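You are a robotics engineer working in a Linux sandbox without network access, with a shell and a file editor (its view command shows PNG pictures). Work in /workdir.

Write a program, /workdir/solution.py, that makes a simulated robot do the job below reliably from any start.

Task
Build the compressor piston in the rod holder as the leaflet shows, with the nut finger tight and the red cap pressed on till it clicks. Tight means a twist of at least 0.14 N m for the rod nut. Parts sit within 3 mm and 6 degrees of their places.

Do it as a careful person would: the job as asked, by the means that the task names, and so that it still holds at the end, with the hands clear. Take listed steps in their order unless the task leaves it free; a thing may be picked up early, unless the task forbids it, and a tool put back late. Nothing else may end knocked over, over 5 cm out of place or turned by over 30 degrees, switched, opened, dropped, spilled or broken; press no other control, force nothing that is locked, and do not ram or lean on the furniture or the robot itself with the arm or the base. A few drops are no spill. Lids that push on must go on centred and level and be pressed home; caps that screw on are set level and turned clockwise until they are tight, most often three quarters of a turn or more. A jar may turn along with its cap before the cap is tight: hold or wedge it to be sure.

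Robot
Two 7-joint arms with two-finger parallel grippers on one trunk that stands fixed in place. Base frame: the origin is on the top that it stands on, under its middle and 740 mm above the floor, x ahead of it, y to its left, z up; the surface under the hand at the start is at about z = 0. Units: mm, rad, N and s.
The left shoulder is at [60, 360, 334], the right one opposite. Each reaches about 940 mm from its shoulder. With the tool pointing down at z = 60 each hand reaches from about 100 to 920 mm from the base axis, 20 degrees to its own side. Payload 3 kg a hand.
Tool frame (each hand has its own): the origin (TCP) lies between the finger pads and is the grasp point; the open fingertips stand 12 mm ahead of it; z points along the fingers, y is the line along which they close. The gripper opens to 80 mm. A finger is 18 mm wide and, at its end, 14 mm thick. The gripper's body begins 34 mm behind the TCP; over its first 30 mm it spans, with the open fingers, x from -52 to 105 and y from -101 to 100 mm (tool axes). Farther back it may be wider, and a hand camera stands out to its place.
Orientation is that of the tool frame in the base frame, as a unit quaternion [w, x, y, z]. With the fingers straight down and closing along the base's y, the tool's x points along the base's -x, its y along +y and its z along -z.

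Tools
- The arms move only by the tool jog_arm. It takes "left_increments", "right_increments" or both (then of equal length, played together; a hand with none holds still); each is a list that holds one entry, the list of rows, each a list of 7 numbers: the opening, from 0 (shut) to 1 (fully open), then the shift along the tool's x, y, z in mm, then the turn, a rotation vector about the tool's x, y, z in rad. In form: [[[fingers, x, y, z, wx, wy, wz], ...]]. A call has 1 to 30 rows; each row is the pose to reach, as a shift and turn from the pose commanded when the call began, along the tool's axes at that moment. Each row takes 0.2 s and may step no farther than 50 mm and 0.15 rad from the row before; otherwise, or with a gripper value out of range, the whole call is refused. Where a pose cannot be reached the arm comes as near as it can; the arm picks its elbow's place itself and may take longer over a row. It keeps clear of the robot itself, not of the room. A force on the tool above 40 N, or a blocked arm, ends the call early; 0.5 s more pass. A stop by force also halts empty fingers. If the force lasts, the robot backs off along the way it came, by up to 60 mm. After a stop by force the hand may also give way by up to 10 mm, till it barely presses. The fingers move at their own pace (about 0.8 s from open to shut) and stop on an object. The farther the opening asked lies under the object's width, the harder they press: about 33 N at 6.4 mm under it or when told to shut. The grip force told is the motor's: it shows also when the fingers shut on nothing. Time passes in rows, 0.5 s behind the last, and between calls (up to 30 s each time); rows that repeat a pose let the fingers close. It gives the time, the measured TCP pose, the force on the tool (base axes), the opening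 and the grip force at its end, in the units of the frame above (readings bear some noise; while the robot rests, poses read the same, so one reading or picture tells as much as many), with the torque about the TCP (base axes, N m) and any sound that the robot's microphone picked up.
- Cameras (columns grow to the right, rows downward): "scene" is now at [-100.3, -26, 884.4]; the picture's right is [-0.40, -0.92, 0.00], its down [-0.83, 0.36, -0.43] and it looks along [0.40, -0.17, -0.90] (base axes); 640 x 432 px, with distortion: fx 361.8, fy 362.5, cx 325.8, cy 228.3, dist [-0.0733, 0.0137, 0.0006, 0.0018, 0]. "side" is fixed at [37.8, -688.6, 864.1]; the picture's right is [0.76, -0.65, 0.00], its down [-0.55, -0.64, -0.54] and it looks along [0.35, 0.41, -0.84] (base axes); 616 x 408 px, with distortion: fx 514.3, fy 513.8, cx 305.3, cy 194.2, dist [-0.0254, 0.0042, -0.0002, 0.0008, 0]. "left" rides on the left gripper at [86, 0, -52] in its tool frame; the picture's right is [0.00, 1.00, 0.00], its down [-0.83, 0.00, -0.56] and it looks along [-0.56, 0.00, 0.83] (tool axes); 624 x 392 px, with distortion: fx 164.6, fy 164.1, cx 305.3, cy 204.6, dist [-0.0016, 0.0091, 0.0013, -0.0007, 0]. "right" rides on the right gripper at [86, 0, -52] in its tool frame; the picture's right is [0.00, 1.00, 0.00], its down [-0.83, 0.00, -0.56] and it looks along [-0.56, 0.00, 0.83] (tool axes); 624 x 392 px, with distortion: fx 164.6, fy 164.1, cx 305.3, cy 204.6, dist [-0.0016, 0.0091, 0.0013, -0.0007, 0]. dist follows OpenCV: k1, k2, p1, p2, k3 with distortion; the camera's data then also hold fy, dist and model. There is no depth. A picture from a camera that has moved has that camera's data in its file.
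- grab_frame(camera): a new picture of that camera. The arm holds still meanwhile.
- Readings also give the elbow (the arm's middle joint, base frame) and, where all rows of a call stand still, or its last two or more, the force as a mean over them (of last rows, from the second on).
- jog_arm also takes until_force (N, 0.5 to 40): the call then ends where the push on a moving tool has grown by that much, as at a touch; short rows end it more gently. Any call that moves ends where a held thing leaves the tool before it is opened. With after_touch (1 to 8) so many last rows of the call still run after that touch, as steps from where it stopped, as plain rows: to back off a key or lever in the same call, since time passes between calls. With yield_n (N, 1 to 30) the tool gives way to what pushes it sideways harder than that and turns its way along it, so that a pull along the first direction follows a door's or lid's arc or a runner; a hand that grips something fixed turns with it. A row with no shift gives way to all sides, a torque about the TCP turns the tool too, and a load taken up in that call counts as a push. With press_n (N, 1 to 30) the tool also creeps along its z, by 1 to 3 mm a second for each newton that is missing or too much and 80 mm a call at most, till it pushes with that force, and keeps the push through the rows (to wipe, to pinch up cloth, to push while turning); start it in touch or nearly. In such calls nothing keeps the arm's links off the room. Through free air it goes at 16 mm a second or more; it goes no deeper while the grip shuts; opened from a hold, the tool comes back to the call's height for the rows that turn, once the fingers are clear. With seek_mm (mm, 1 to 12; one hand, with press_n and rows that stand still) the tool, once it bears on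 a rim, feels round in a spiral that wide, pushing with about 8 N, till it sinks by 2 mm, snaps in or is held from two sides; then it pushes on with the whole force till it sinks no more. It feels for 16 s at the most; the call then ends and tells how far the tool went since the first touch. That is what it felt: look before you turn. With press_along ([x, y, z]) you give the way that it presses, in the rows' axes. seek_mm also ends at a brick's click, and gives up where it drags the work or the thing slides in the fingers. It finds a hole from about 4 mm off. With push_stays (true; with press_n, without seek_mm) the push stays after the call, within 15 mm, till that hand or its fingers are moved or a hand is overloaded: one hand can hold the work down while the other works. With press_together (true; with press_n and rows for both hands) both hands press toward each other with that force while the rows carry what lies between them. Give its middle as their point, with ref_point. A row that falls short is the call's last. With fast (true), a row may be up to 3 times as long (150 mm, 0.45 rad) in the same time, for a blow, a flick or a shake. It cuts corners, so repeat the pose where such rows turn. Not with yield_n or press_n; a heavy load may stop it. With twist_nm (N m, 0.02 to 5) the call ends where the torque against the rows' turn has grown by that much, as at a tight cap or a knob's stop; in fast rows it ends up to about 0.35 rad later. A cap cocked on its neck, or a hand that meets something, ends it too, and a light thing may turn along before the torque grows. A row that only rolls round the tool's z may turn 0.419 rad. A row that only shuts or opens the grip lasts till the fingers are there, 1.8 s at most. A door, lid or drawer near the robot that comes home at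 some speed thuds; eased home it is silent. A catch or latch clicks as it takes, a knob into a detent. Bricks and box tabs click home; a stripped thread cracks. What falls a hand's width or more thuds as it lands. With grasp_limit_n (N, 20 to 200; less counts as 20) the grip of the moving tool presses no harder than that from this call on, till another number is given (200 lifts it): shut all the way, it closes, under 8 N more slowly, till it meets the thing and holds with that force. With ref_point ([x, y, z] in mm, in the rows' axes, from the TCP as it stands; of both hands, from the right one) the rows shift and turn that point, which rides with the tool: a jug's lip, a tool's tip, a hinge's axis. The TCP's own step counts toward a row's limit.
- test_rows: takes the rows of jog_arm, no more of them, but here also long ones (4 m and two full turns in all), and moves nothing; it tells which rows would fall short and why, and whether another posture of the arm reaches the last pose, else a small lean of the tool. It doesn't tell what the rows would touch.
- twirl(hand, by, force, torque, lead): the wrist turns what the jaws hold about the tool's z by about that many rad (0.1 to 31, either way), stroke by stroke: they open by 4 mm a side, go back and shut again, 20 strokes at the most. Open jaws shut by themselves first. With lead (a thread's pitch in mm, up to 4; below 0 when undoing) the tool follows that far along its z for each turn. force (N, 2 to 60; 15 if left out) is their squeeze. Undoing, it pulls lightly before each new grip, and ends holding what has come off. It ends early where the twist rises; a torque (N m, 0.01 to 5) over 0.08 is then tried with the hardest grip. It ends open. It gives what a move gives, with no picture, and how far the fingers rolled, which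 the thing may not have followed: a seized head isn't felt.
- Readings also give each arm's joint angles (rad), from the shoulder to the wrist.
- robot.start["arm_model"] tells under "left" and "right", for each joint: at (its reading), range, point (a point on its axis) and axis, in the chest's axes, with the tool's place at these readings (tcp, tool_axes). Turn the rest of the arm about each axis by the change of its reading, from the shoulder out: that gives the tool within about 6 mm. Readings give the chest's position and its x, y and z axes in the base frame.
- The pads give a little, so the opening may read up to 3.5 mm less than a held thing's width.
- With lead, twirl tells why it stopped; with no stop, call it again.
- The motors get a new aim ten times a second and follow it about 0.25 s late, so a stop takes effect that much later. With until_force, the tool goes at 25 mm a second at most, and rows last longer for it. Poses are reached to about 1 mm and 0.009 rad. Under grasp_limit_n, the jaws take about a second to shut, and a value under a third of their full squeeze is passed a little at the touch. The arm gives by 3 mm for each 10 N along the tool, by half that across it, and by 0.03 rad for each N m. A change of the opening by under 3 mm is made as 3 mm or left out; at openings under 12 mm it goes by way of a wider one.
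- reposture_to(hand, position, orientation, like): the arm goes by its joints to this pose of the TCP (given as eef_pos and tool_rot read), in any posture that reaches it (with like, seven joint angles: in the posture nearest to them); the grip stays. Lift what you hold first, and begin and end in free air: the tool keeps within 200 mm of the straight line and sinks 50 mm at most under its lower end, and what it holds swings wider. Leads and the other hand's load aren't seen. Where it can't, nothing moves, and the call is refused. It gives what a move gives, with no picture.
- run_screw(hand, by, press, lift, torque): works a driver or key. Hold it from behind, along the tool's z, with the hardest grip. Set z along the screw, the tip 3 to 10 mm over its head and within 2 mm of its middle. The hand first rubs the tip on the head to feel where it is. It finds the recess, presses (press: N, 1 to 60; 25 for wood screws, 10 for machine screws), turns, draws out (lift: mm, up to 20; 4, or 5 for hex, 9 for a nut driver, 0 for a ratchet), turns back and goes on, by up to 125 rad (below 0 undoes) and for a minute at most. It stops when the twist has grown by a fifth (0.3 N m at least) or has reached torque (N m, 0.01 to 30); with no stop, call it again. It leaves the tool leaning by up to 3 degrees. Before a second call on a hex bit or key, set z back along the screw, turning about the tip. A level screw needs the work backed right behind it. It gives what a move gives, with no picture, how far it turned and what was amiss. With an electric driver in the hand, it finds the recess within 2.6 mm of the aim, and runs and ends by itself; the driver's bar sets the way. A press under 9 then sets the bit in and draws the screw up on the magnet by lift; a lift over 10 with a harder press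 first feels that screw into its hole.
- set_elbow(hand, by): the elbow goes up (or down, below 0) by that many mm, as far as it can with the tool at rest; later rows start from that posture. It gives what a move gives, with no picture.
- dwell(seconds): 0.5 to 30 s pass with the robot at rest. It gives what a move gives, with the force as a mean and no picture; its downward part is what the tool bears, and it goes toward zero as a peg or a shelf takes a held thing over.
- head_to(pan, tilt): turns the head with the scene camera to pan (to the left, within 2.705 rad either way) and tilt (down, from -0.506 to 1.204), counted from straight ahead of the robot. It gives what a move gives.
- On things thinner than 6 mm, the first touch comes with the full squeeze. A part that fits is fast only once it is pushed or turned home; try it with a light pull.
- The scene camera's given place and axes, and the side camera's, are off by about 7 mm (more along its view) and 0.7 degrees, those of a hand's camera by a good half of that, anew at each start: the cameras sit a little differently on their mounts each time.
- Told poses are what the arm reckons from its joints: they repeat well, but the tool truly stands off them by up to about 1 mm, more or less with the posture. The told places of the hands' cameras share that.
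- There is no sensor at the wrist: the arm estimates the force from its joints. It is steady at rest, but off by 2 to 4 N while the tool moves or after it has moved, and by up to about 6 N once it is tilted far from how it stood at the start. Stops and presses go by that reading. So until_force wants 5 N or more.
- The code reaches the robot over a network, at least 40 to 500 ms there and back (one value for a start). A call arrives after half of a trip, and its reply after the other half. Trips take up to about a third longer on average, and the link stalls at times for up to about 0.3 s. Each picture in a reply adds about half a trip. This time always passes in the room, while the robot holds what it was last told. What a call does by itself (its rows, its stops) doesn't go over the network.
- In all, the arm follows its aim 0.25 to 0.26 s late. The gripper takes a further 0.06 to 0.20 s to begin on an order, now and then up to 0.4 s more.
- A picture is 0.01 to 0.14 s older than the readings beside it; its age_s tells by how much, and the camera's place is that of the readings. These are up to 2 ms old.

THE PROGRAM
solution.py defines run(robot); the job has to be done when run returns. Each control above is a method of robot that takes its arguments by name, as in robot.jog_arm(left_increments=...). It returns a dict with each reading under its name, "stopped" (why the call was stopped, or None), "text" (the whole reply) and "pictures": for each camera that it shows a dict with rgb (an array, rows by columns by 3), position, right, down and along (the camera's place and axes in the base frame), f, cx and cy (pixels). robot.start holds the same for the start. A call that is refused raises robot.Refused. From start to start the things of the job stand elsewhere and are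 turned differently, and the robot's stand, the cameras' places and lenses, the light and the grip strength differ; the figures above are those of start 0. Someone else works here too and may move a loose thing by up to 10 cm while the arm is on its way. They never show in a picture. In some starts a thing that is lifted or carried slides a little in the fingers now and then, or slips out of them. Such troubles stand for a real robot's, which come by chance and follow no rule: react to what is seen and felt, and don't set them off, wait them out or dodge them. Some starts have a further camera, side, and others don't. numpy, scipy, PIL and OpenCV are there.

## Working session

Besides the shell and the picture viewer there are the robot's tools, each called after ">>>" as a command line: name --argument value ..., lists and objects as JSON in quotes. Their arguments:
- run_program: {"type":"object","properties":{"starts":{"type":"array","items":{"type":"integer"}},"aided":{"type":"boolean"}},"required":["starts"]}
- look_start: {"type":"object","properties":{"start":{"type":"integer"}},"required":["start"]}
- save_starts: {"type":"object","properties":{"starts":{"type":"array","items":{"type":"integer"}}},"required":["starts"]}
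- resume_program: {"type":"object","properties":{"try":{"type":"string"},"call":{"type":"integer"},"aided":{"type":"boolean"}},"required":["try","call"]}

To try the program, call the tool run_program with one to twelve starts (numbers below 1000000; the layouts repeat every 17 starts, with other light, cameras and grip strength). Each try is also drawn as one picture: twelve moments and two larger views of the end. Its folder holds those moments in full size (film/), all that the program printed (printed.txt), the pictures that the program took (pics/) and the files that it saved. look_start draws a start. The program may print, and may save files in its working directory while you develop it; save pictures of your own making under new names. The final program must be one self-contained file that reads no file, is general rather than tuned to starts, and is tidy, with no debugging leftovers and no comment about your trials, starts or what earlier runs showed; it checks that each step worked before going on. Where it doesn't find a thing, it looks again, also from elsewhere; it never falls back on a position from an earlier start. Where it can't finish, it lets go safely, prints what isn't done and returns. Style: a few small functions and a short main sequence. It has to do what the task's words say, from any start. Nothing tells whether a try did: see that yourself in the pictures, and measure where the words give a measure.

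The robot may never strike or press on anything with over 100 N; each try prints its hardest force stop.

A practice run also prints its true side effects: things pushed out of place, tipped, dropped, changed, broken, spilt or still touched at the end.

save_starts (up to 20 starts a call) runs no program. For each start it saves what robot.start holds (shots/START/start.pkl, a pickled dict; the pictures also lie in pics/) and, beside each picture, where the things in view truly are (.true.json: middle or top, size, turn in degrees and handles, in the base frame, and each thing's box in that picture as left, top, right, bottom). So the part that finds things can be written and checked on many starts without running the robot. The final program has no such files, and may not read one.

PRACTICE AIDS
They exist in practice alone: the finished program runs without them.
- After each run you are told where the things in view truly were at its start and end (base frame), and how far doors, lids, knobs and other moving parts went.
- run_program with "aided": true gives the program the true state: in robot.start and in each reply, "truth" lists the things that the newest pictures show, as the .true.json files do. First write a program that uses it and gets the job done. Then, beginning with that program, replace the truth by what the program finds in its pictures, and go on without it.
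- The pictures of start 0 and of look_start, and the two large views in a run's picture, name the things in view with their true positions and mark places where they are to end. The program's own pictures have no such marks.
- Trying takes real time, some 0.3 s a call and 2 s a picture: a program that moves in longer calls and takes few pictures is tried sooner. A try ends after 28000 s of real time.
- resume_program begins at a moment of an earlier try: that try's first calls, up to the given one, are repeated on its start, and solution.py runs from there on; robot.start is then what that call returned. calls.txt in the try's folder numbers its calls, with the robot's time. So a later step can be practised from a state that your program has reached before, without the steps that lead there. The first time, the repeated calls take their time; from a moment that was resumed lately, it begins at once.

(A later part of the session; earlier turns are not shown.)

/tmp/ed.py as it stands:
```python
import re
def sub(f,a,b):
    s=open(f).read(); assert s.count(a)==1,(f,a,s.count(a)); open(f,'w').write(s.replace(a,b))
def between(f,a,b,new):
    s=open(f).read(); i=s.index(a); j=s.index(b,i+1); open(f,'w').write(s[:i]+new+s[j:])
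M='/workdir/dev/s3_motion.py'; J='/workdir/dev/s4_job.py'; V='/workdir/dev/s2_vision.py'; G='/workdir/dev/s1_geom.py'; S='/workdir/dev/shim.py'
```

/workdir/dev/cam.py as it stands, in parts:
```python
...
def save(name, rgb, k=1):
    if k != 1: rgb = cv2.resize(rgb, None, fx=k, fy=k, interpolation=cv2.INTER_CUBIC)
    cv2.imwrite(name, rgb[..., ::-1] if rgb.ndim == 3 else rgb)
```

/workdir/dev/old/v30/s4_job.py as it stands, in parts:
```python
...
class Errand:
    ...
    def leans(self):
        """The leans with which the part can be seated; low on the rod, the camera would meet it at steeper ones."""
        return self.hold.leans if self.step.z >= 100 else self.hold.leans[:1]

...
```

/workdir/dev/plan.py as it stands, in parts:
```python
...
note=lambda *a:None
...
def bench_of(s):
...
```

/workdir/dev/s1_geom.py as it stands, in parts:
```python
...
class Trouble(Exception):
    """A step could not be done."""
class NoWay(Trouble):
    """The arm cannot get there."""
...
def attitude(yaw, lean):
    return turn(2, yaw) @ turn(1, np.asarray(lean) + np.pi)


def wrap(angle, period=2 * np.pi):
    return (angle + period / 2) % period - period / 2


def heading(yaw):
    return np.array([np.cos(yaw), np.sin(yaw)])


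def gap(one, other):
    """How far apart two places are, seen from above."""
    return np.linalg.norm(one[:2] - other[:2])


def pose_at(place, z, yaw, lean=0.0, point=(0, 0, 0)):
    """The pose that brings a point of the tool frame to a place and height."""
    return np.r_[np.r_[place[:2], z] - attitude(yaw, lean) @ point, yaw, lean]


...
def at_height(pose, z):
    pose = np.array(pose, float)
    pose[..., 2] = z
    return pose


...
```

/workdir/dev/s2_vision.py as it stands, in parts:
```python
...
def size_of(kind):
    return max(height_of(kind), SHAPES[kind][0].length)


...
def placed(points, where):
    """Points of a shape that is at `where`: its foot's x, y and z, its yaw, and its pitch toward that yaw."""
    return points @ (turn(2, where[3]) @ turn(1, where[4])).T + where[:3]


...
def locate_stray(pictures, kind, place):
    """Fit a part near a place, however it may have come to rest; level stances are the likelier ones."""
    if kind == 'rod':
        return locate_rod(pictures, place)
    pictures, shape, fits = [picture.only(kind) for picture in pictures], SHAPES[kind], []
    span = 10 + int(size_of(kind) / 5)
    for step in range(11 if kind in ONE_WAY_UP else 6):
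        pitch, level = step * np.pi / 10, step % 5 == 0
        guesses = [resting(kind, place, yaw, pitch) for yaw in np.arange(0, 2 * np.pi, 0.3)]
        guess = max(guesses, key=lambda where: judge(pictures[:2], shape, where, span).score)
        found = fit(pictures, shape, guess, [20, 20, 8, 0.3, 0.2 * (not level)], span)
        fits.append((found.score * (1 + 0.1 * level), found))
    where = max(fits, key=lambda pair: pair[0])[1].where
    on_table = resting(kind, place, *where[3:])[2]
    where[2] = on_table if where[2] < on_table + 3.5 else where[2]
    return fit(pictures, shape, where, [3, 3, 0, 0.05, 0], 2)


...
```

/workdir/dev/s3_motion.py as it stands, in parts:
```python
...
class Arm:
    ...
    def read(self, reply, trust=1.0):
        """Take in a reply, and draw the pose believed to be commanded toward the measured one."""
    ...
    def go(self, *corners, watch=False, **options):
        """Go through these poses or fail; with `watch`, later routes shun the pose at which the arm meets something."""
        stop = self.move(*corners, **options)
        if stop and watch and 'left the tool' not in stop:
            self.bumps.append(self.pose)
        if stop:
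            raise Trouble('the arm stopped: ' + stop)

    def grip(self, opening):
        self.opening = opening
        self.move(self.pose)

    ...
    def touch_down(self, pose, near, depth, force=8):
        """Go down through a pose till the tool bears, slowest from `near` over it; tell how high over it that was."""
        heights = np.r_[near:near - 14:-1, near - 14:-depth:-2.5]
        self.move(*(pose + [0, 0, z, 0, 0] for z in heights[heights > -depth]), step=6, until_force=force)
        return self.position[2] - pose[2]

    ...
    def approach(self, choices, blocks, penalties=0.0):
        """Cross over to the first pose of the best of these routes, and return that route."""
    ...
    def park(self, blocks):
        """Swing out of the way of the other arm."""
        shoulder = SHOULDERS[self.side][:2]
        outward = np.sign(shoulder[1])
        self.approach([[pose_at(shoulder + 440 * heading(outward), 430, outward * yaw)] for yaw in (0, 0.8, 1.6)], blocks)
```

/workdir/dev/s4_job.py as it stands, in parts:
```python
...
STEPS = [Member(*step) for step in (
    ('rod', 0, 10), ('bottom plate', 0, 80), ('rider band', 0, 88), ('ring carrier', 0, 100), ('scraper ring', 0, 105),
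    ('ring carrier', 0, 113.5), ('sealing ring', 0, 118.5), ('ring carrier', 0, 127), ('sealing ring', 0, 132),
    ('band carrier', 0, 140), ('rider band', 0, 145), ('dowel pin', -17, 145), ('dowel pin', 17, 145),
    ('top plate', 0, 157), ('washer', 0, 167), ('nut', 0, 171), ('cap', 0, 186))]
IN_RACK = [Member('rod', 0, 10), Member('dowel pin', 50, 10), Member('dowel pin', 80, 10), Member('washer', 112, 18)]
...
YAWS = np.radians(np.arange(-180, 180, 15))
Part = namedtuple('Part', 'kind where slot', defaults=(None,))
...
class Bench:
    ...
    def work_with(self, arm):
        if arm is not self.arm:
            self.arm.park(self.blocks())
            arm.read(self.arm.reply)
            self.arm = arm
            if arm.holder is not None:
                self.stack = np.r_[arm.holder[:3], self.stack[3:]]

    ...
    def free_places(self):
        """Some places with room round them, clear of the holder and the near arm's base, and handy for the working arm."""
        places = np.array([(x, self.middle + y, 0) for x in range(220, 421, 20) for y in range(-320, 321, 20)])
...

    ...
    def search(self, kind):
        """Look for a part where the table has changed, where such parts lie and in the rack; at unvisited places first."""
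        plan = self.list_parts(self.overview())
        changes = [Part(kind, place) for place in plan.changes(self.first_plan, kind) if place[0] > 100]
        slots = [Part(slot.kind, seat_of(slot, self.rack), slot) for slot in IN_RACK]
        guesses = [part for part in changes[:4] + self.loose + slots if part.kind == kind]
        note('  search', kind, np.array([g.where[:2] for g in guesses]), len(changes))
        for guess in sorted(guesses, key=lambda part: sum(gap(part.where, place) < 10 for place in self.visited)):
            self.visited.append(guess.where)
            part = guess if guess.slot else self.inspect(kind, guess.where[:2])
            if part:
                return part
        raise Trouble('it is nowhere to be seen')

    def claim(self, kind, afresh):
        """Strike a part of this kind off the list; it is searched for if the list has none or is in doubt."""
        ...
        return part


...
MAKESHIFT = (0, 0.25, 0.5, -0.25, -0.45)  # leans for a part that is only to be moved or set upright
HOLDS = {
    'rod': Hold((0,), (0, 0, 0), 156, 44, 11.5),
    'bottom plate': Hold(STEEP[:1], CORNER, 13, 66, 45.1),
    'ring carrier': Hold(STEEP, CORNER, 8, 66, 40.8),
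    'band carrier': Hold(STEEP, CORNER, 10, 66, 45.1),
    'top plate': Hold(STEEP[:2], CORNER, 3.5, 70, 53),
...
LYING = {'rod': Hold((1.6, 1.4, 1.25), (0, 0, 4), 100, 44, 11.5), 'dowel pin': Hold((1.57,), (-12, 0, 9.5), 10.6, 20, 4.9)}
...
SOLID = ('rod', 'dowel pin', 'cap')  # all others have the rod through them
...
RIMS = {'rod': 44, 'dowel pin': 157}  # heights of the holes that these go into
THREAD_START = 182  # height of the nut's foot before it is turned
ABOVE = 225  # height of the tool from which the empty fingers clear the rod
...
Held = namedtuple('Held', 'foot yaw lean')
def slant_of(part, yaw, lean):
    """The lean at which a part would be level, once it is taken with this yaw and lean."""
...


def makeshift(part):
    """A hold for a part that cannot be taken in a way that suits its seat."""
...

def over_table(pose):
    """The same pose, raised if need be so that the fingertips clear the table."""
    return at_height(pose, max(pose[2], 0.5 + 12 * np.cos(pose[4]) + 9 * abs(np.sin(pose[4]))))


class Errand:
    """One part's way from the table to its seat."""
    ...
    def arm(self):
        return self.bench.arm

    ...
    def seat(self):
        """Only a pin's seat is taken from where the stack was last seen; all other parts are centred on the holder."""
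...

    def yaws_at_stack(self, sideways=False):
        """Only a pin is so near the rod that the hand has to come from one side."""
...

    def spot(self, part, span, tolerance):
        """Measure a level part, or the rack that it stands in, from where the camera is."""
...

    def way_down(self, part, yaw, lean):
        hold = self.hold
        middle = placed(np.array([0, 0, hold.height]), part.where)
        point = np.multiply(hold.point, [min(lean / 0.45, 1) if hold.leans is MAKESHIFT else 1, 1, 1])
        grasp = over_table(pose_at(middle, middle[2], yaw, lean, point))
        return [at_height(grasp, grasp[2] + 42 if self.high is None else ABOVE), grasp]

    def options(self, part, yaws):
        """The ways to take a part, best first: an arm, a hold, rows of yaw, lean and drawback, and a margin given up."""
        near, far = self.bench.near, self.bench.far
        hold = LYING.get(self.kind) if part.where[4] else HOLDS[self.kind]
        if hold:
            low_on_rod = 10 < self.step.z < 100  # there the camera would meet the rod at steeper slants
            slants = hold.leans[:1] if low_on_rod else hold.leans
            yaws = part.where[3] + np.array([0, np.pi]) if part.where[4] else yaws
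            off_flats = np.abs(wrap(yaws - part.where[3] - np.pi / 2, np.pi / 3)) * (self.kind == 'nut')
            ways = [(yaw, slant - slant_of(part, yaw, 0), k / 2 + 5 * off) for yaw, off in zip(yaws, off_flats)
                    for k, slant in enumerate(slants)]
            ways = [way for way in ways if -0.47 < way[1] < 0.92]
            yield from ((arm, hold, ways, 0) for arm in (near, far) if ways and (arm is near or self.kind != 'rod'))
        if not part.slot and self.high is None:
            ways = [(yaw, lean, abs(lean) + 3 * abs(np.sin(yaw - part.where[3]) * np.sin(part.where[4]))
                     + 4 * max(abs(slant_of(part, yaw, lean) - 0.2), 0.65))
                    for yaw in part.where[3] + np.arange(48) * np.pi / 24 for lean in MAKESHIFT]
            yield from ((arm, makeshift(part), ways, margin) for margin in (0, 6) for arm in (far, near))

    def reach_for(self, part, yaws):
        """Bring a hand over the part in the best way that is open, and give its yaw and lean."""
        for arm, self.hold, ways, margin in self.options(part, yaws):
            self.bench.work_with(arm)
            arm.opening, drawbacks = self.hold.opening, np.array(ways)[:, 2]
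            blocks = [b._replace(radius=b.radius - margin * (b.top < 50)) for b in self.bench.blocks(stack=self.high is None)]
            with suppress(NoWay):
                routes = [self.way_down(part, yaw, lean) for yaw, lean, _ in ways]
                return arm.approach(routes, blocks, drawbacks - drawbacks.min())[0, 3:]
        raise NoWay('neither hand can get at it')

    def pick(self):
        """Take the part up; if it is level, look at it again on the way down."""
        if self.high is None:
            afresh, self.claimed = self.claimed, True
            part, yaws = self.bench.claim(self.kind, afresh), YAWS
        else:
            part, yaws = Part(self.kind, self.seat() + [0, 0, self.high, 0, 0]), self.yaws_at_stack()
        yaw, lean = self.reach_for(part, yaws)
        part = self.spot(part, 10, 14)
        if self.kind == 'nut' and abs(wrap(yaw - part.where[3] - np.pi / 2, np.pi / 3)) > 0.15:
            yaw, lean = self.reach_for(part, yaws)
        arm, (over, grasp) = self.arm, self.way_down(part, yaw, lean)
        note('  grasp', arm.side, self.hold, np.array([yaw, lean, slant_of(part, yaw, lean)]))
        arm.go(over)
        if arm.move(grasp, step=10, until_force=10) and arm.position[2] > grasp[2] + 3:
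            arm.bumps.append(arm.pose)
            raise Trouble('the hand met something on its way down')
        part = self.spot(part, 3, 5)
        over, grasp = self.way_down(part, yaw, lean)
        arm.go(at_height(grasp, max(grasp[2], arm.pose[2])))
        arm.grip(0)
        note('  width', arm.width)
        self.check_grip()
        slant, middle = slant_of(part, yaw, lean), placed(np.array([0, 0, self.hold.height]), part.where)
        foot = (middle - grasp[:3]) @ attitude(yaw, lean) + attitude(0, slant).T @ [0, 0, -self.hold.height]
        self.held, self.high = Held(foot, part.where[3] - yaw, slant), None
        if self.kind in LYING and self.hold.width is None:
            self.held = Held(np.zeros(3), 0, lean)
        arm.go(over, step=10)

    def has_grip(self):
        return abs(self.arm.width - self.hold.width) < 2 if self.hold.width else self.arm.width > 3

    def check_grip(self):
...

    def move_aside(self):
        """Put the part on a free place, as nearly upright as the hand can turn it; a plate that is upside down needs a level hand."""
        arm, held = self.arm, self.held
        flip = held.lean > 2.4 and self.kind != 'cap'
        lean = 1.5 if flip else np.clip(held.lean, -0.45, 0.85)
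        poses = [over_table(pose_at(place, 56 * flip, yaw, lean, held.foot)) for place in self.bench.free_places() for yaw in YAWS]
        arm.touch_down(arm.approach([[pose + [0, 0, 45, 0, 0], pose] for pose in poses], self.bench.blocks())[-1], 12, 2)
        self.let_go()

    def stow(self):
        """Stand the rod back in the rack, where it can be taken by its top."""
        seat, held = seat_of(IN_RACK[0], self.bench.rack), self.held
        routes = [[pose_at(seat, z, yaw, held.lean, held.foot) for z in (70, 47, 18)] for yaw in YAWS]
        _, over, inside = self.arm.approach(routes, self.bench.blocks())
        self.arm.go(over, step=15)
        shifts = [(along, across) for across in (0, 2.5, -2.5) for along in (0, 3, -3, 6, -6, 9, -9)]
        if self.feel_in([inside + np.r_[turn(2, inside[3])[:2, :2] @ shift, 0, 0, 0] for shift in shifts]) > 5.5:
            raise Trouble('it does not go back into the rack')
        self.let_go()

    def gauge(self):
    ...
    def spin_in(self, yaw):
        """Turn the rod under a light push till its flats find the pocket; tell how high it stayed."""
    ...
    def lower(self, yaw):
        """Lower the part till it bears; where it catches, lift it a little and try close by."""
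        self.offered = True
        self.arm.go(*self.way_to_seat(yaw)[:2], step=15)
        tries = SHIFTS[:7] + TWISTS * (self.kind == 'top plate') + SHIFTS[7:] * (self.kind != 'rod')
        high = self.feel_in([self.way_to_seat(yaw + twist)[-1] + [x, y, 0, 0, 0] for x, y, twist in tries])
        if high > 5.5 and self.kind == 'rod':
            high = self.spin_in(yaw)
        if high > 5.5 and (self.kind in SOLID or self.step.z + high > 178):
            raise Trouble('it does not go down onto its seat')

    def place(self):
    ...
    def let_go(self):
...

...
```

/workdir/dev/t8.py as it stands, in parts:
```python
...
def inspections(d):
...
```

```bash
cd /workdir; sed -n '/TEST DROP/,/STEP bottom/p' runs/036_start112/log.txt | grep -vE "^[0-9]+ |loose" | sed 's/stopped in row.*asked.*/F/; s/Hold(leans=\(.*\), point/Hold(point/' | awk '/spin/{printf "%s ", $NF; next} {print}' | cut -c1-260 | head -90
```

```text
TROUBLE TEST DROP at [415. 271. 255.]
  search rod [[386.0, 346.0], [522.0, 352.0], [504.1, 353.59]] 2
  inspect rod [386.0, 346.0] [417.69, 344.35, 66.06, 3.05, 1.94] 0.45 0.45
  grasp right Hold(point=(-2, 0, 5), height=100, opening=72, width=None) [-0.09, 0.0, 1.94]
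  width 11.4
  search rod [[444.0, -122.0], [508.0, 348.0], [234.0, 332.0], [504.1, 353.59]] 3
  inspect rod [444.0, -122.0] [494.32, -150.67, 21.61, 2.63, 1.66] 0.63 0.63
  grasp left Hold(point=(0, 0, 4), height=100, opening=44, width=11.5) [-0.52, -0.06, 1.6]
  width 11.3
  lower [0.0, 0.0, 0.0, 0.0, 0.0] [-0.03, -0.26, 14.02] F
  lower [-2.9, -0.78, 0.0, 0.0, 0.0] [0.56, 0.62, 14.22] F
  lower [2.9, 0.78, 0.0, 0.0, 0.0] [0.07, -1.03, 16.42] F
  lower [-5.8, -1.55, 0.0, 0.0, 0.0] [0.06, 0.2, 16.12] F
  lower [5.8, 1.55, 0.0, 0.0, 0.0] [0.17, 0.49, 16.42] F
  lower [-8.69, -2.33, 0.0, 0.0, 0.0] [0.16, -0.13, 16.32] F
  lower [8.69, 2.33, 0.0, 0.0, 0.0] [-0.53, 0.01, 16.32] F
  lower [0.65, -2.41, 0.0, 0.0, 0.0] [0.02, -0.24, 16.12] F
  lower [-2.25, -3.19, 0.0, 0.0, 0.0] [0.22, 0.73, 16.32] F
  lower [3.54, -1.64, 0.0, 0.0, 0.0] [-0.28, -0.72, 16.32] F
  lower [-5.15, -3.97, 0.0, 0.0, 0.0] [0.41, -0.29, 16.32] F
  lower [6.44, -0.86, 0.0, 0.0, 0.0] [0.42, 0.11, 16.22] F
  lower [-8.05, -4.74, 0.0, 0.0, 0.0] [-0.19, 0.19, 16.42] F
  lower [9.34, -0.09, 0.0, 0.0, 0.0] [0.13, 0.13, 16.42] F
  lower [-0.65, 2.41, 0.0, 0.0, 0.0] [0.51, -0.17, 15.92] F
  lower [-3.54, 1.64, 0.0, 0.0, 0.0] [0.41, 0.01, 16.02] F
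  lower [2.25, 3.19, 0.0, 0.0, 0.0] [0.12, 0.15, 15.82] F
  lower [-6.44, 0.86, 0.0, 0.0, 0.0] [-0.09, 0.48, 15.92] F
  lower [5.15, 3.97, 0.0, 0.0, 0.0] [-0.28, -0.22, -4.88] None
  search rod [[634.0, 310.0], [678.0, 470.0], [226.0, 320.0], [504.1, 353.59]] 3
  inspect rod [634.0, 310.0] [489.44, 320.23, 29.13, 0.25, 1.07] 0.09 0.09
  inspect rod [678.0, 470.0] [677.87, 325.53, 96.96, 1.46, 1.8] 0.09 0.09
  inspect rod [226.0, 320.0] [215.91, 287.97, 4.77, 1.26, 1.57] 0.18 0.18
  spot rod [503.27, 355.22, 10.0, -1.72, 0.0] 0.36 1.82
  grasp left Hold(point=(0, 0, 0), height=156, opening=44, width=11.5) [-0.26, -0.0, -0.0]
  spot rod [502.86, 354.95, 10.0, -1.71, 0.0] 0.37 0.49
  width 11.7
  gauge 0.3
  held [3.91, -1.09, -0.62, 0.0, 0.0] 0.45
  lower [0.0, 0.0, 0.0, 0.0, 0.0] [0.78, 0.44, 33.39] F
  lower [1.8, 0.0, 0.0, 0.0, 0.0] [-0.72, -0.46, 33.19] F
  lower [0.9, 1.56, 0.0, 0.0, 0.0] [0.78, 0.18, 33.19] F
  lower [-0.9, 1.56, 0.0, 0.0, 0.0] [0.08, -0.02, 33.29] F
  lower [-1.8, 0.0, 0.0, 0.0, 0.0] [0.38, -0.16, 33.69] F
  lower [-0.9, -1.56, 0.0, 0.0, 0.0] [-0.12, 0.19, 33.29] F
  lower [0.9, -1.56, 0.0, 0.0, 0.0] [-0.32, -0.31, 33.29] F
33.29] 33.09] 33.19] 33.09] 32.99] 32.99] 32.89] 32.79] 32.79] 32.69] 32.49] 32.59] 32.29] 32.59] 32.49] 32.39] 32.69] 32.79] 32.49] 32.59] 32.59] 32.39]   lower [0.0, 0.0, 0.0, 0.0, 0.0] [0.41, -0.08, 32.19] F
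TROUBLE it does not go down onto its seat
  gauge -1.21
  held [-4.09, 1.12, -0.72, 0.0, 0.0] 0.37
  lower [0.0, 0.0, 0.0, 0.0, 0.0] [0.31, -0.15, 33.17] F
  lower [1.8, 0.0, 0.0, 0.0, 0.0] [0.11, 0.05, 33.27] F
  lower [0.9, 1.56, 0.0, 0.0, 0.0] [0.01, -0.31, 33.17] F
  lower [-0.9, 1.56, 0.0, 0.0, 0.0] [-0.59, 0.49, 32.77] F
  lower [-1.8, 0.0, 0.0, 0.0, 0.0] [0.31, -0.35, 33.07] F
  lower [-0.9, -1.56, 0.0, 0.0, 0.0] [0.21, -0.09, 33.07] F
  lower [0.9, -1.56, 0.0, 0.0, 0.0] [-0.39, 0.41, 32.77] F
32.67] 32.57] 32.97] 32.77] 32.77] 33.07] 33.07] 32.87] 31.87] 31.77] 31.77] 31.67] 31.57] 31.37] 30.77] 30.17] 29.27] 25.37]   lower [0.0, 0.0, 0.0, 0.0, 0.0] [-0.05, -0.44, 16.17] F
TROUBLE it does not go down onto its seat
  gauge -0.93
  held [3.99, -0.49, -0.85, 0.0, 0.0] 0.42
  lower [0.0, 0.0, 0.0, 0.0, 0.0] [0.87, -0.12, 33.6] F
  lower [1.8, 0.0, 0.0, 0.0, 0.0] [0.17, -0.22, 33.3] F
  lower [0.9, 1.56, 0.0, 0.0, 0.0] [0.17, 0.02, 33.5] F
  lower [-0.9, 1.56, 0.0, 0.0, 0.0] [-0.03, -0.28, 33.6] F
  lower [-1.8, 0.0, 0.0, 0.0, 0.0] [0.27, 0.28, 33.5] F
  lower [-0.9, -1.56, 0.0, 0.0, 0.0] [-0.23, -0.46, 33.5] F
  lower [0.9, -1.56, 0.0, 0.0, 0.0] [0.47, 0.44, 33.2] F
33.2] 33.1] 33.3] 33.2] 33.2] 33.1] 33.0] 27.6]   lower [0.0, 0.0, 0.0, 0.0, 0.0] [-0.67, 0.81, 8.6] F
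TROUBLE it does not go down onto its seat
  gauge -0.6
  held [2.02, 1.39, -1.17, 0.0, 0.0] 0.42
  lower [0.0, 0.0, 0.0, 0.0, 0.0] [0.34, -0.21, 33.8] F
  lower [1.8, 0.0, 0.0, 0.0, 0.0] [0.14, -0.11, 34.0] F
  lower [0.9, 1.56, 0.0, 0.0, 0.0] [-0.26, 0.23, 32.7] F
  lower [-0.9, 1.56, 0.0, 0.0, 0.0] [0.04, -0.27, 32.6] F
  lower [-1.8, 0.0, 0.0, 0.0, 0.0] [-0.06, 0.19, 33.9] F
  lower [-0.9, -1.56, 0.0, 0.0, 0.0] [0.14, 0.15, 32.5] F
  lower [0.9, -1.56, 0.0, 0.0, 0.0] [-0.26, -0.15, 32.6] F
32.4] 32.6] 32.7] 32.6] 32.6] 32.4] 32.4] 32.4] 32.4] 32.5] 32.3] 32.3] 32.2] 32.1] 31.6] 30.7] 30.1] 27.0]   lower [0.0, 0.0, 0.0, 0.0, 0.0] [0.03, -0.43, -0.2] F
  pat 0.2 F
STEP bottom plate 0 80
TROUBLE TEST DROP at [264.  73. 254.]
  search rider band [[236.0, 38.0], [260.0, -102.0]] 1
  inspect rider band [236.0, 38.0] [238.66, 37.51, 6.43, 3.54, 0.23] 0.63 125.24
  grasp right Hold(point=(-2, 0, 5), height=6.0, opening=72, width=None) [0.4, 0.0, 0.23]
  width 55.2
  search rider band [[380.0, -102.0], [380.0, -98.0], [260.0, -102.0]] 1
  inspect rider band [380.0, -102.0] [380.78, -99.34, 0.0, 0.06, 0.0] 0.73 161.44
  spot rider band [380.84, -98.63, 0.0, 0.06, 0.0] 0.73 0.72
  grasp left Hold(point=(-8, 0, 11), height=4, opening=72, width=55) [-2.36, 0.72, 0.72]
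```

```bash
cd /workdir; cat dev/why.py dev/fake.py dev/plan.py
```

```text
from plan import *
def why(arm,routes,blocks):
    self=arm
    joints, short = follow(self.side, self.joints, self.path(routes, 70, 0.25))
    sl=np.minimum(joints - LOWEST, HIGHEST - joints)
    fingers = [(6, x, side * (self.opening / 2 + 7), z, 8) for side in (-1, 1) for x in (-4, 4) for z in (6, -15)]
    balls = np.r_[BALLS, fingers]
    centres, radii = spheres(self.side, joints, balls), balls[:, 4]
    R=np.array([(distance_to(block, centres[:, :, 8:]) - radii[8:] - 8*(balls[8:,0]<6)) for block in blocks])
    others = np.c_[spheres(self.other, np.array(self.reply[self.other + '_joint angles']), BALLS), BALLS[:, 4] + 20]
    fixed = np.r_[MAST, others[:12]]
    G=np.array([(np.linalg.norm(centres[:, :, 8:] - b[:3], axis=-1) - radii[8:] - b[3]) for b in fixed])
    S=np.array([(np.linalg.norm(centres[:, :, 18:] - centres[:, :, k:k + 1], axis=-1) - radii[18:] - radii[k]) for k in range(8)])
    out=[]
    for i in range(len(routes)):
        a=lambda M:(int(M.min()),tuple(int(x) for x in np.unravel_index(M.argmin(),M.shape)))
        out.append((min(sl[i].min()*50,R[:,i].min()-3,G[:,i].min()-10,S[:,i].min()-10,centres[i,:,8:21,2].min()-110,(0.08-short[i])*300),f"yaw {np.degrees(routes[i][-1][3]):.0f} lean {routes[i][-1][4]:.2f} short {short[i]:.2f} slack {sl[i].min():.2f} j{np.unravel_index(sl[i].argmin(),sl[i].shape)[1]+1} room {a(R[:,i])} fixed {a(G[:,i])} self {a(S[:,i])} low {centres[i,:,8:23,2].min():.0f} n {joints.shape[1]}"))
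    return out
def best(arm,choices,blocks,n=8):
    ways=np.array([[arm.pose,*w] for c in np.array(choices) for w in arm.crossings(c)]); o=why(arm,ways,blocks)
    o=[max(o[k:k+6]) for k in range(0,len(o),6)]
    for m,t in sorted(o,reverse=True)[:n]: print('  %.1f'%m,t)
"""kinematic stand-in for the robot, for trying the planner offline"""
import pickle
exec(open('/workdir/dev/s1_geom.py').read()); exec(open('/workdir/dev/s3_motion.py').read())
class Fake:
    class Refused(Exception): pass
    def __init__(s, start):
        st = pickle.load(open(f'/workdir/shots/{start}/start.pkl', 'rb')); s.q = {k: np.array(st[k + '_joint angles']) for k in ('left', 'right')}
        s.t = 0; s.homes = 0; s.Refused = Fake.Refused; s.start = s.reply(); s.st = st
    def reply(s):
        r = dict(stopped=None, text='every row is in reach', time=s.t)
        for k, q in s.q.items():
            p, R = frames(k, q)[-1]
            r.update({k + '_eef_pos': p.tolist(), k + '_tool_rot': np.roll(Rotation.from_matrix(R).as_quat(), 1).tolist(), k + '_joint angles': q.tolist(), k + '_gripper_width': 80})
        return r
    def test_rows(s, **kw): return s.reply()
    def reposture_to(s, hand, like, **kw): s.q[hand] = np.array(like); s.t += 5; s.homes += 1; return s.reply()
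    def jog_arm(s, **kw):
        k = 'left' if 'left_increments' in kw else 'right'; rows = np.array(kw[k + '_increments'][0]); p, R = frames(k, s.q[k])[-1]
        assert len(rows) <= 30
        d = np.diff(np.r_[np.zeros((1, 3)), rows[:, 1:4]], axis=0); assert np.linalg.norm(d, axis=1).max() < 50
        P = p + rows[:, 1:4] @ R.T; Rs = R @ Rotation.from_rotvec(rows[:, 4:]).as_matrix()
        yaw = np.arctan2(-Rs[:, 0, 1], Rs[:, 1, 1]); lean = np.arctan2(-(Rs[:, :2, 2] * heading(yaw).T).sum(1), -Rs[:, 2, 2])
        q, short = follow(k, s.q[k], np.c_[P, yaw, lean][None]); s.q[k] = q[0, -1]; s.t += 0.2 * len(rows) + 0.8
        return s.reply()
"""planner offline: best cost for every pick of every layout"""
from fake import *
from truths import things
import sys
note=lambda *a:None
exec(open('/workdir/dev/s2_vision.py').read()); exec(open('/workdir/dev/s4_job.py').read())
NAME={'rod washer':'washer','rod nut':'nut','thread cap':'cap','piston rod':'rod'}
def bench_of(s):
    T=things(s); A=s in (0,5,14); side='right' if A else 'left'; hy=-180 if A else 220
    r=Fake(s); arm=Arm(r,side); far=Arm(r,arm.other)
    b=Bench([arm,far],hy); b.work_with(arm); b.holder=b.stack=arm.holder=far.holder=np.array([360,hy,0,-np.pi/2,0.])
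    leaf=next((t for t in T if t['name']=='leaflet'),None)
    yaw=np.radians(leaf['yaw']) if leaf else -np.pi/2; c=np.array(leaf['centre'][:2]) if leaf else np.array([580,hy-200 if A else -70.])
    behind=heading(yaw+np.pi/2); foot=c-behind*97
    rod=next(t for t in T if t['name']=='piston rod'); b.rack=np.r_[rod['centre'][:2],0,np.radians(rod['yaw']),0]
    b.fixed=[WALL]+blocks_of(SHAPES['holder'],b.holder)+[Block(*(foot+behind*(d+85)),(d+25)*1.8,0,yaw,215,105) for d in range(0,150,25)]+blocks_of(SHAPES['rack'],b.rack)
    b.loose=[Part(m.kind,seat_of(m,b.rack),m) for m in IN_RACK]
    for t in T:
        k=NAME.get(t['name'],t['name'])
        if k in SHAPES and k not in ('rod','dowel pin','washer'): b.loose.append(Part(k,np.r_[t['centre'][:2],0,0,0.]))
    return b
CAPS={9:(284,206),12:(294,220),5:(414,-282),7:(432,208),0:(346,-278)}
def try_layout(s):
    b=bench_of(s); out=[]; r=b.arm.robot
    if s in CAPS: b.loose.append(Part('cap',np.r_[CAPS[s],0,0,0.]))
    class Seen(Exception): pass
    costs=[]
    ch=Arm.choose
    def choose(self,routes,blocks,penalties=0.0,limit=np.inf):
        route=ch(self,routes,blocks,penalties,limit)
        if route is not None: costs.append(self.last[[np.allclose(r,route) for r in routes].index(True)])
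        return route
    stn=Arm.strain
    def strain(self,*a): self.last=stn(self,*a); return self.last
    Arm.strain=strain; Arm.choose=choose; Arm.look=lambda self:None
    b.overview(); b.work_with(b.far)
    for v in [((0,-150),430,0,0.35),((0,150),430,0,0.35),((-30, 0), 170, 0, 0.72), ((30, 60), 260, -1.5, 0.72), ((-30, -40), 170, 1.5, 0.72), ((-130, 0), 160, 0, 0)]: b.view(b.stack,*v)
    out.append('cal %.1f'%max(costs))
    for st in STEPS:
        e=Errand(b,st); costs.clear()
        if not any(p.kind==st.kind for p in b.loose): out.append('?'); b.built.append(st); continue
        part=b.claim(st.kind,False)
        try:
            def take(part):
                part=part._replace(where=part.where+[0,0,0,np.random.rand()*(st.kind=='nut'),0])
                yaw,lean=e.reach_for(part,YAWS)
                if st.kind=='nut': yaw,lean=e.reach_for(part,YAWS)
                hold=e.hold; e.held=Held(hold.point + attitude(0, lean).T @ [0, 0, -hold.height], part.where[3] - yaw, lean); e.offered=True; return lean
            lean=take(part)
            if e.hold.leans is MAKESHIFT:
                pl=b.free_places(); e.move_aside()
                out.append('(%s%.2f %.1f)'%('F' if b.arm is b.far else '',lean,max(costs))); costs.clear()
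                take(Part(e.kind,np.r_[pl[0],0,0]))
            arm=b.arm
            e.aim=lambda:None; e.check_grip=lambda:None; e.lower=lambda yaw:None
            e.place()
            if st.kind=='nut': r.twirl=lambda **k:r.reply(); e.tighten()
            e.is_seated(); out.append(('F' if arm is b.far else '')+'%.1f'%max(costs))
        except Trouble as t: out.append('X:'+'/'.join(f.name for f in __import__('traceback').extract_tb(t.__traceback__)[1:]))
        b.built.append(st)
    Arm.choose=ch; Arm.strain=stn
    print(s,' '.join(out),'homes',r.homes,flush=True)
if __name__=='__main__':
  for s in map(int,sys.argv[1:]): try_layout(s)
```

```bash
cd /workdir; python - <<'EOF'
exec(open('/tmp/ed.py').read())
sub(V,"""        fits.append((found.score * (1 + 0.1 * level), found))
""","""        if level or abs(wrap(found.where[4], np.pi)) > 0.13:
            fits.append((found.score * (1 + 0.1 * level), found))
""")
EOF
cat > dev/t9.py <<'EOF'
from t8 import *
PL=['bottom plate','ring carrier','band carrier','top plate']
for d in sorted(glob.glob('runs/03[16]*')):
    seen=[]
    for kind,place,where,share,pics,ns in inspections(d):
        if kind not in PL or share<0.2 or sum(gap(place,s)<6 for s in seen)>1: continue
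        seen.append(place)
        T=[t for p in pics for t in p.info['truth'] or []]
        t=min(T,key=lambda t:gap(place,np.array(t['centre'])))
        fs=[locate_stray(pics,k,place) for k in PL]
        print(d[5:],ns[0],t['name'],t['tilt'],round(gap(place,np.array(t['centre']))),'|',' '.join('%.2f/%.0f/%.1f'%(f.share,f.score,f.where[4]) for f in fs),flush=True)
EOF
time dev/py dev/t9.py
```

```text
031_start103 264 ring carrier 0 12 | 0.20/-29/2.9 0.53/106/0.0 0.24/-21/2.9 0.28/-7/0.2
036_start111 130 bottom plate 0 1 | 0.54/98/0.0 0.56/117/0.0 0.43/61/0.0 0.34/14/0.0
036_start111 173 bottom plate 0 1 | 0.53/94/0.0 0.56/117/0.0 0.42/58/0.0 0.35/17/0.0
036_start111 214 dowel pin 0 56 | 0.31/2/0.0 0.29/-5/0.4 0.15/-54/1.3 0.32/5/1.2
036_start111 229 bottom plate 0 0 | 0.54/100/0.0 0.57/122/0.0 0.44/67/0.0 0.36/19/0.0
036_start111 270 ring carrier 0 5 | 0.24/-16/2.9 0.61/142/0.0 0.28/-7/3.1 0.33/12/0.3
036_start111 290 ring carrier 0 4 | 0.24/-18/3.1 0.62/146/0.0 0.26/-15/3.1 0.39/31/0.0
036_start111 306 dowel pin 0 55 | 0.26/-16/0.0 0.21/-24/2.6 0.13/-70/1.9 0.19/-37/0.6
036_start111 384 top plate 0 11 | 0.30/0/3.1 0.41/29/3.1 0.29/-2/3.1 0.58/99/0.0
036_start111 505 ring carrier 0 6 | 0.38/35/0.0 0.62/145/0.0 0.40/49/0.0 0.32/8/0.2
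036_start112 467 bottom plate 0 4 | 0.53/96/0.0 0.53/107/0.0 0.42/57/0.0 0.32/7/0.0
036_start114 129 bottom plate 0 1 | 0.52/92/0.0 0.52/99/0.0 0.41/52/0.0 0.31/3/0.0
real	5m25.122s
user	4m38.566s
sys	0m16.547s
```

```bash
cd /workdir; cat > /tmp/e2.py <<'EOF'
exec(open('/tmp/ed.py').read())
sub(J,'''        for guess in sorted(guesses, key=lambda part: sum(gap(part.where, place) < 10 for place in self.visited)):
''','''        unlikely = self.visited + 3 * [part.where for part in self.loose if part.kind != kind]
        for guess in sorted(guesses, key=lambda part: sum(gap(part.where, place) < 10 for place in unlikely)):
''')
sub(J,'''"""Look for a part where the table has changed, where such parts lie and in the rack; at unvisited places first."""''',
      '''"""Look for a part where the table has changed, where such parts lie and in the rack; at fresh places first."""''')
between(J,"    def way_down(self","    def pick(self):",'''    def way_down(self, part, yaw, lean, aside=0):
        """The poses over a part and at it; with `aside`, it is so far off the middle that one finger sweeps it in."""
        hold = self.hold
        middle = placed(np.array([0, 0, hold.height]), part.where)
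        point = np.multiply(hold.point, [min(lean / 0.45, 1) if hold.leans is MAKESHIFT else 1, 1, 1]) + [0, aside, 0]
        grasp = over_table(pose_at(middle, middle[2], yaw, lean, point))
        return [at_height(grasp, grasp[2] + 42 if self.high is None else ABOVE), grasp]

    def options(self, part, yaws):
        """The ways to take a part, best first: an arm, a hold, a margin given up, and rows of yaw, lean, aside and drawback."""
        near, far = self.bench.near, self.bench.far
        hold = LYING.get(self.kind) if part.where[4] else HOLDS[self.kind]
        if hold:
            low_on_rod = 10 < self.step.z < 100  # there the camera would meet the rod at steeper slants
            slants = hold.leans[:1] if low_on_rod else hold.leans
            yaws = part.where[3] + np.array([0, np.pi]) if part.where[4] else yaws
            off_flats = np.abs(wrap(yaws - part.where[3] - np.pi / 2, np.pi / 3)) * (self.kind == 'nut')
            ways = [(yaw, slant - slant_of(part, yaw, 0), 0, k / 2 + 5 * off) for yaw, off in zip(yaws, off_flats)
                    for k, slant in enumerate(slants)]
            ways = [way for way in ways if -0.47 < way[1] < 0.92]
            yield from ((arm, hold, 0, ways) for arm in (near, far) if ways and (arm is near or self.kind != 'rod'))
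        if not part.slot and self.high is None:
            ways = [(yaw, lean, 0, abs(lean) + 3 * abs(np.sin(yaw - part.where[3]) * np.sin(part.where[4]))
                     + 4 * max(abs(slant_of(part, yaw, lean) - 0.2), 0.65))
                    for yaw in part.where[3] + np.arange(48) * np.pi / 24 for lean in MAKESHIFT]
            hold = makeshift(part)
            yield from ((arm, hold, margin, ways) for margin in (0, 6) for arm in (far, near))
            if size_of(self.kind) < 30:
                ways = [(yaw, lean, aside, drawback) for yaw, lean, _, drawback in ways if abs(lean) > 0.4 for aside in (-25, 25)]
                yield from ((arm, hold._replace(opening=80), 6, ways) for arm in (far, near))

    def reach_for(self, part, yaws):
        """Bring a hand over the part in the best way that is open, and give its yaw, lean and aside."""
        for arm, self.hold, margin, ways in self.options(part, yaws):
            self.bench.work_with(arm)
            arm.opening, drawbacks = self.hold.opening, np.array(ways)[:, 3]
            blocks = [block._replace(radius=block.radius - margin, top=block.top - margin) if block.top < 50 else block
                      for block in self.bench.blocks(stack=self.high is None)]
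            with suppress(NoWay):
                over, _ = arm.approach([self.way_down(part, *way[:3]) for way in ways], blocks, drawbacks - drawbacks.min())
                return (*over[3:], round((part.where[:2] - over[:2]) @ heading(over[3] + np.pi / 2) / 25) * 25)
        raise NoWay('neither hand can get at it')

''')
EOF
grep -n "def approach" -A16 dev/s3_motion.py
```

```text
211:    def approach(self, choices, blocks, penalties=0.0):
212-        """Cross over to the first pose of the best of these routes, and return that route."""
213-        self.leave()
214-        penalties = np.repeat(penalties + np.zeros(len(choices)), 6)
215-        for limit in (3, np.inf):
216-            route = self.choose([way for c in np.array(choices) for way in self.crossings(c)], blocks, penalties, limit)
217-            if route is not None:
218-                self.way_in = route
219-                self.go(*route[:3], watch=True)
220-                return route[2:]
221-            if limit < np.inf:
222-                self.go_home()
223-        raise NoWay('the hand finds no way there')
224-
225-    def park(self, blocks):
226-        """Swing out of the way of the other arm."""
227-        shoulder = SHOULDERS[self.side][:2]
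```

```bash
cd /workdir; cat > /tmp/e2.py <<'EOF'
exec(open('/tmp/ed.py').read())
sub(J,'''        for guess in sorted(guesses, key=lambda part: sum(gap(part.where, place) < 10 for place in self.visited)):
''','''        unlikely = self.visited + 3 * [part.where for part in self.loose if part.kind != kind]
        for guess in sorted(guesses, key=lambda part: sum(gap(part.where, place) < 10 for place in unlikely)):
''')
sub(J,'''"""Look for a part where the table has changed, where such parts lie and in the rack; at unvisited places first."""''',
      '''"""Look for a part where the table has changed, where such parts lie and in the rack; at fresh places first."""''')
sub(J,'''            yield from ((arm, makeshift(part), ways, margin) for margin in (0, 6) for arm in (far, near))
''','''            yield from ((arm, makeshift(part), ways, margin) for margin in (0, 6) for arm in (far, near))
            if size_of(self.kind) < 30:
                yield from ((arm, sweeping(part, aside), ways, 6) for arm in (far, near) for aside in (-25, 25))
''')
sub(J,'''def over_table(pose):''','''def sweeping(part, aside):
    """A hold for a small part that only one finger can get at, which then sweeps it in."""
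    hold = makeshift(part)
    return hold._replace(point=np.add(hold.point, (0, aside, 0)), opening=80)


def over_table(pose):''')
between(J,"    def reach_for(self","    def has_grip(self):",'''    def reach_for(self, part, yaws):
        """Bring a hand over the part in the best way that is open, and give the poses over it and at it."""
        for arm, self.hold, ways, margin in self.options(part, yaws):
            self.bench.work_with(arm)
            arm.opening, drawbacks = self.hold.opening, np.array(ways)[:, 2]
            blocks = [block._replace(radius=block.radius - margin, top=block.top - margin) if block.top < 50 else block
                      for block in self.bench.blocks(stack=self.high is None)]
            with suppress(NoWay):
                return arm.approach([self.way_down(part, yaw, lean) for yaw, lean, _ in ways], blocks, drawbacks - drawbacks.min())
        raise NoWay('neither hand can get at it')

    def pick(self):
        """Take the part up; if it is level, look at it again on the way down."""
        if self.high is None:
            afresh, self.claimed = self.claimed, True
            part, yaws = self.bench.claim(self.kind, afresh), YAWS
        else:
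            part, yaws = Part(self.kind, self.seat() + [0, 0, self.high, 0, 0]), self.yaws_at_stack()
        yaw, lean = self.reach_for(part, yaws)[0, 3:]
        part = self.spot(part, 10, 14)
        if self.kind == 'nut' and abs(wrap(yaw - part.where[3] - np.pi / 2, np.pi / 3)) > 0.15:
            yaw, lean = self.reach_for(part, yaws)[0, 3:]
        arm, (over, grasp) = self.arm, self.way_down(part, yaw, lean)
        note('  grasp', arm.side, self.hold, np.array([yaw, lean, slant_of(part, yaw, lean)]))
        arm.go(over)
        if arm.touch_down(grasp, 3, 0.5, 10) > 3:
            arm.bumps.append(arm.pose)
            raise Trouble('the hand met something on its way down')
        part = self.spot(part, 3, 5)
        over, grasp = self.way_down(part, yaw, lean)
        arm.go(at_height(grasp, max(grasp[2], arm.pose[2])))
        arm.grip(0)
        note('  width', arm.width)
        self.check_grip()
        slant, middle = slant_of(part, yaw, lean), placed(np.array([0, 0, self.hold.height]), part.where)
        foot = (middle - grasp[:3]) @ attitude(yaw, lean) + attitude(0, slant).T @ [0, 0, -self.hold.height]
        self.held, self.high = Held(foot * [1, 0, 1], part.where[3] - yaw, slant), None
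        if self.kind in LYING and self.hold.width is None:
            self.held = Held(np.zeros(3), 0, lean)
        arm.go(over, step=10)

''')
sub(J,'''"""Bring a hand over the part in the best way that is open, and give the poses over it and at it."""''','''"""Bring a hand over the part in the best way that is open, and give its yaw and lean."""''')
sub(J,'''                return arm.approach([self.way_down(part, yaw, lean) for yaw, lean, _ in ways], blocks, drawbacks - drawbacks.min())
''','''                routes = [self.way_down(part, yaw, lean) for yaw, lean, _ in ways]
                return arm.approach(routes, blocks, drawbacks - drawbacks.min())[0, 3:]
''')
s=open(J).read().replace("self.reach_for(part, yaws)[0, 3:]","self.reach_for(part, yaws)"); open(J,'w').write(s)
between(J,"    def move_aside(self):","    def stow(self):",'''    def move_aside(self):
        """Put the part on a free place, as nearly upright as the hand can turn it; to flip a plate, the hand lies level."""
        arm, bench, held = self.arm, self.bench, self.held
        flip = held.lean > 2.4 and self.kind != 'cap'
        lean = 1.5 if flip else np.clip(held.lean, -0.45, 0.85)
        poses = [over_table(pose_at(place, 56 * flip, yaw, lean, held.foot)) for place in bench.free_places() for yaw in YAWS]
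        _, down = arm.approach([[pose + [0, 0, 45, 0, 0], pose] for pose in poses], bench.blocks())
        arm.touch_down(down, 12, 2)
        if self.hold.width:
            self.leave_as(Part(self.kind, np.r_[(down[:3] + attitude(*down[3:]) @ held.foot)[:2], 0, down[3] + held.yaw, 0]))
        self.let_go()

    def leave_as(self, part):
        self.bench.loose.append(part)
        self.claimed = False

''')
sub(J,'''            raise Trouble('it does not go back into the rack')
''','''            raise Trouble('it does not go back into the rack')
        self.leave_as(Part('rod', seat, IN_RACK[0]))
''')
sub(J,'''        if high > 5.5 and self.kind == 'rod':
            high = self.spin_in(yaw)
        if high > 5.5 and (self.kind in SOLID or self.step.z + high > 178):
            raise Trouble('it does not go down onto its seat')
''','''        if self.kind == 'rod' and high > SAFE_UNDER['rod']:
            high = self.spin_in(yaw)
        if high > SAFE_UNDER.get(self.kind, max(178 - self.step.z, 5.5)):
            raise Trouble('it does not go down onto its seat')
''')
sub(J,'''THREAD_START =''','''SAFE_UNDER = {'rod': 25, 'dowel pin': 5.5}  # height over its seat under which a part may be let go
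THREAD_START =''')
EOF
python /tmp/e2.py; dev/mk inject; cat > dev/t10.py <<'EOF'
"""which places round the stack can be got at"""
from plan import *
import time
def probe(layout,nb,kind,where):
    b=bench_of(layout); b.built=STEPS[:nb]; Arm.look=lambda self:None
    b.loose=[p for p in b.loose if p.kind in ('top plate','nut','cap','washer') and gap(p.where,where)>60]
    b.far.park(b.blocks())
    e=Errand(b,next(s for s in STEPS if s.kind==kind)); t=time.time()
    try:
        yaw,lean=e.reach_for(Part(kind,where),YAWS); return '%s %s y%.0f l%.2f a%d %ds'%('F' if b.arm is b.far else 'N','M' if e.hold.leans is MAKESHIFT else 'D',np.degrees(wrap(yaw)),lean,e.hold.point[1],time.time()-t)
    except NoWay: return 'X %ds'%(time.time()-t)
if __name__=='__main__':
    print(probe(10,12,'dowel pin',np.r_[401.56,235.64,2.9,0.94,1.57]),flush=True)
    print(probe(11,12,'dowel pin',np.r_[535.8,255.26,12.08,3.34,1.57]),flush=True)
    print(probe(12,15,'nut',np.r_[413,225,0,0.3,0]),flush=True)
    for x,y in ((402,220),(318,220),(360,286),(360,154),(402,250)): print(x,y,probe(12,15,'nut',np.r_[x,y,0,0.3,0]),flush=True)
EOF
dev/py dev/t10.py
```

```text
1296 solution.py
F M y-171 l-0.45 a25 32s
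F M y161 l-0.25 a0 13s
F M y175 l-0.45 a25 37s
402 220 X 47s
318 220 X 49s
360 286 N D y90 l0.85 a0 1s
360 154 F M y92 l-0.45 a0 18s
402 250 F M y-163 l-0.45 a25 34s
```

```bash
cd /workdir; ls runs/036_start114/film; python - <<'EOF'
from PIL import Image
a=Image.open('start0/pics/000_side.png'); print(a.size)
a.resize((a.width*2,a.height*2),Image.LANCZOS).save('v/a.png')
EOF
```

```text
00_0s.png
01_48s.png
02_118s.png
03_190s.png
04_297s.png
05_461s.png
06_706s.png
07_875s.png
08_1081s.png
09_1334s.png
10_1730s.png
11_2105s.png
(616, 408)
```

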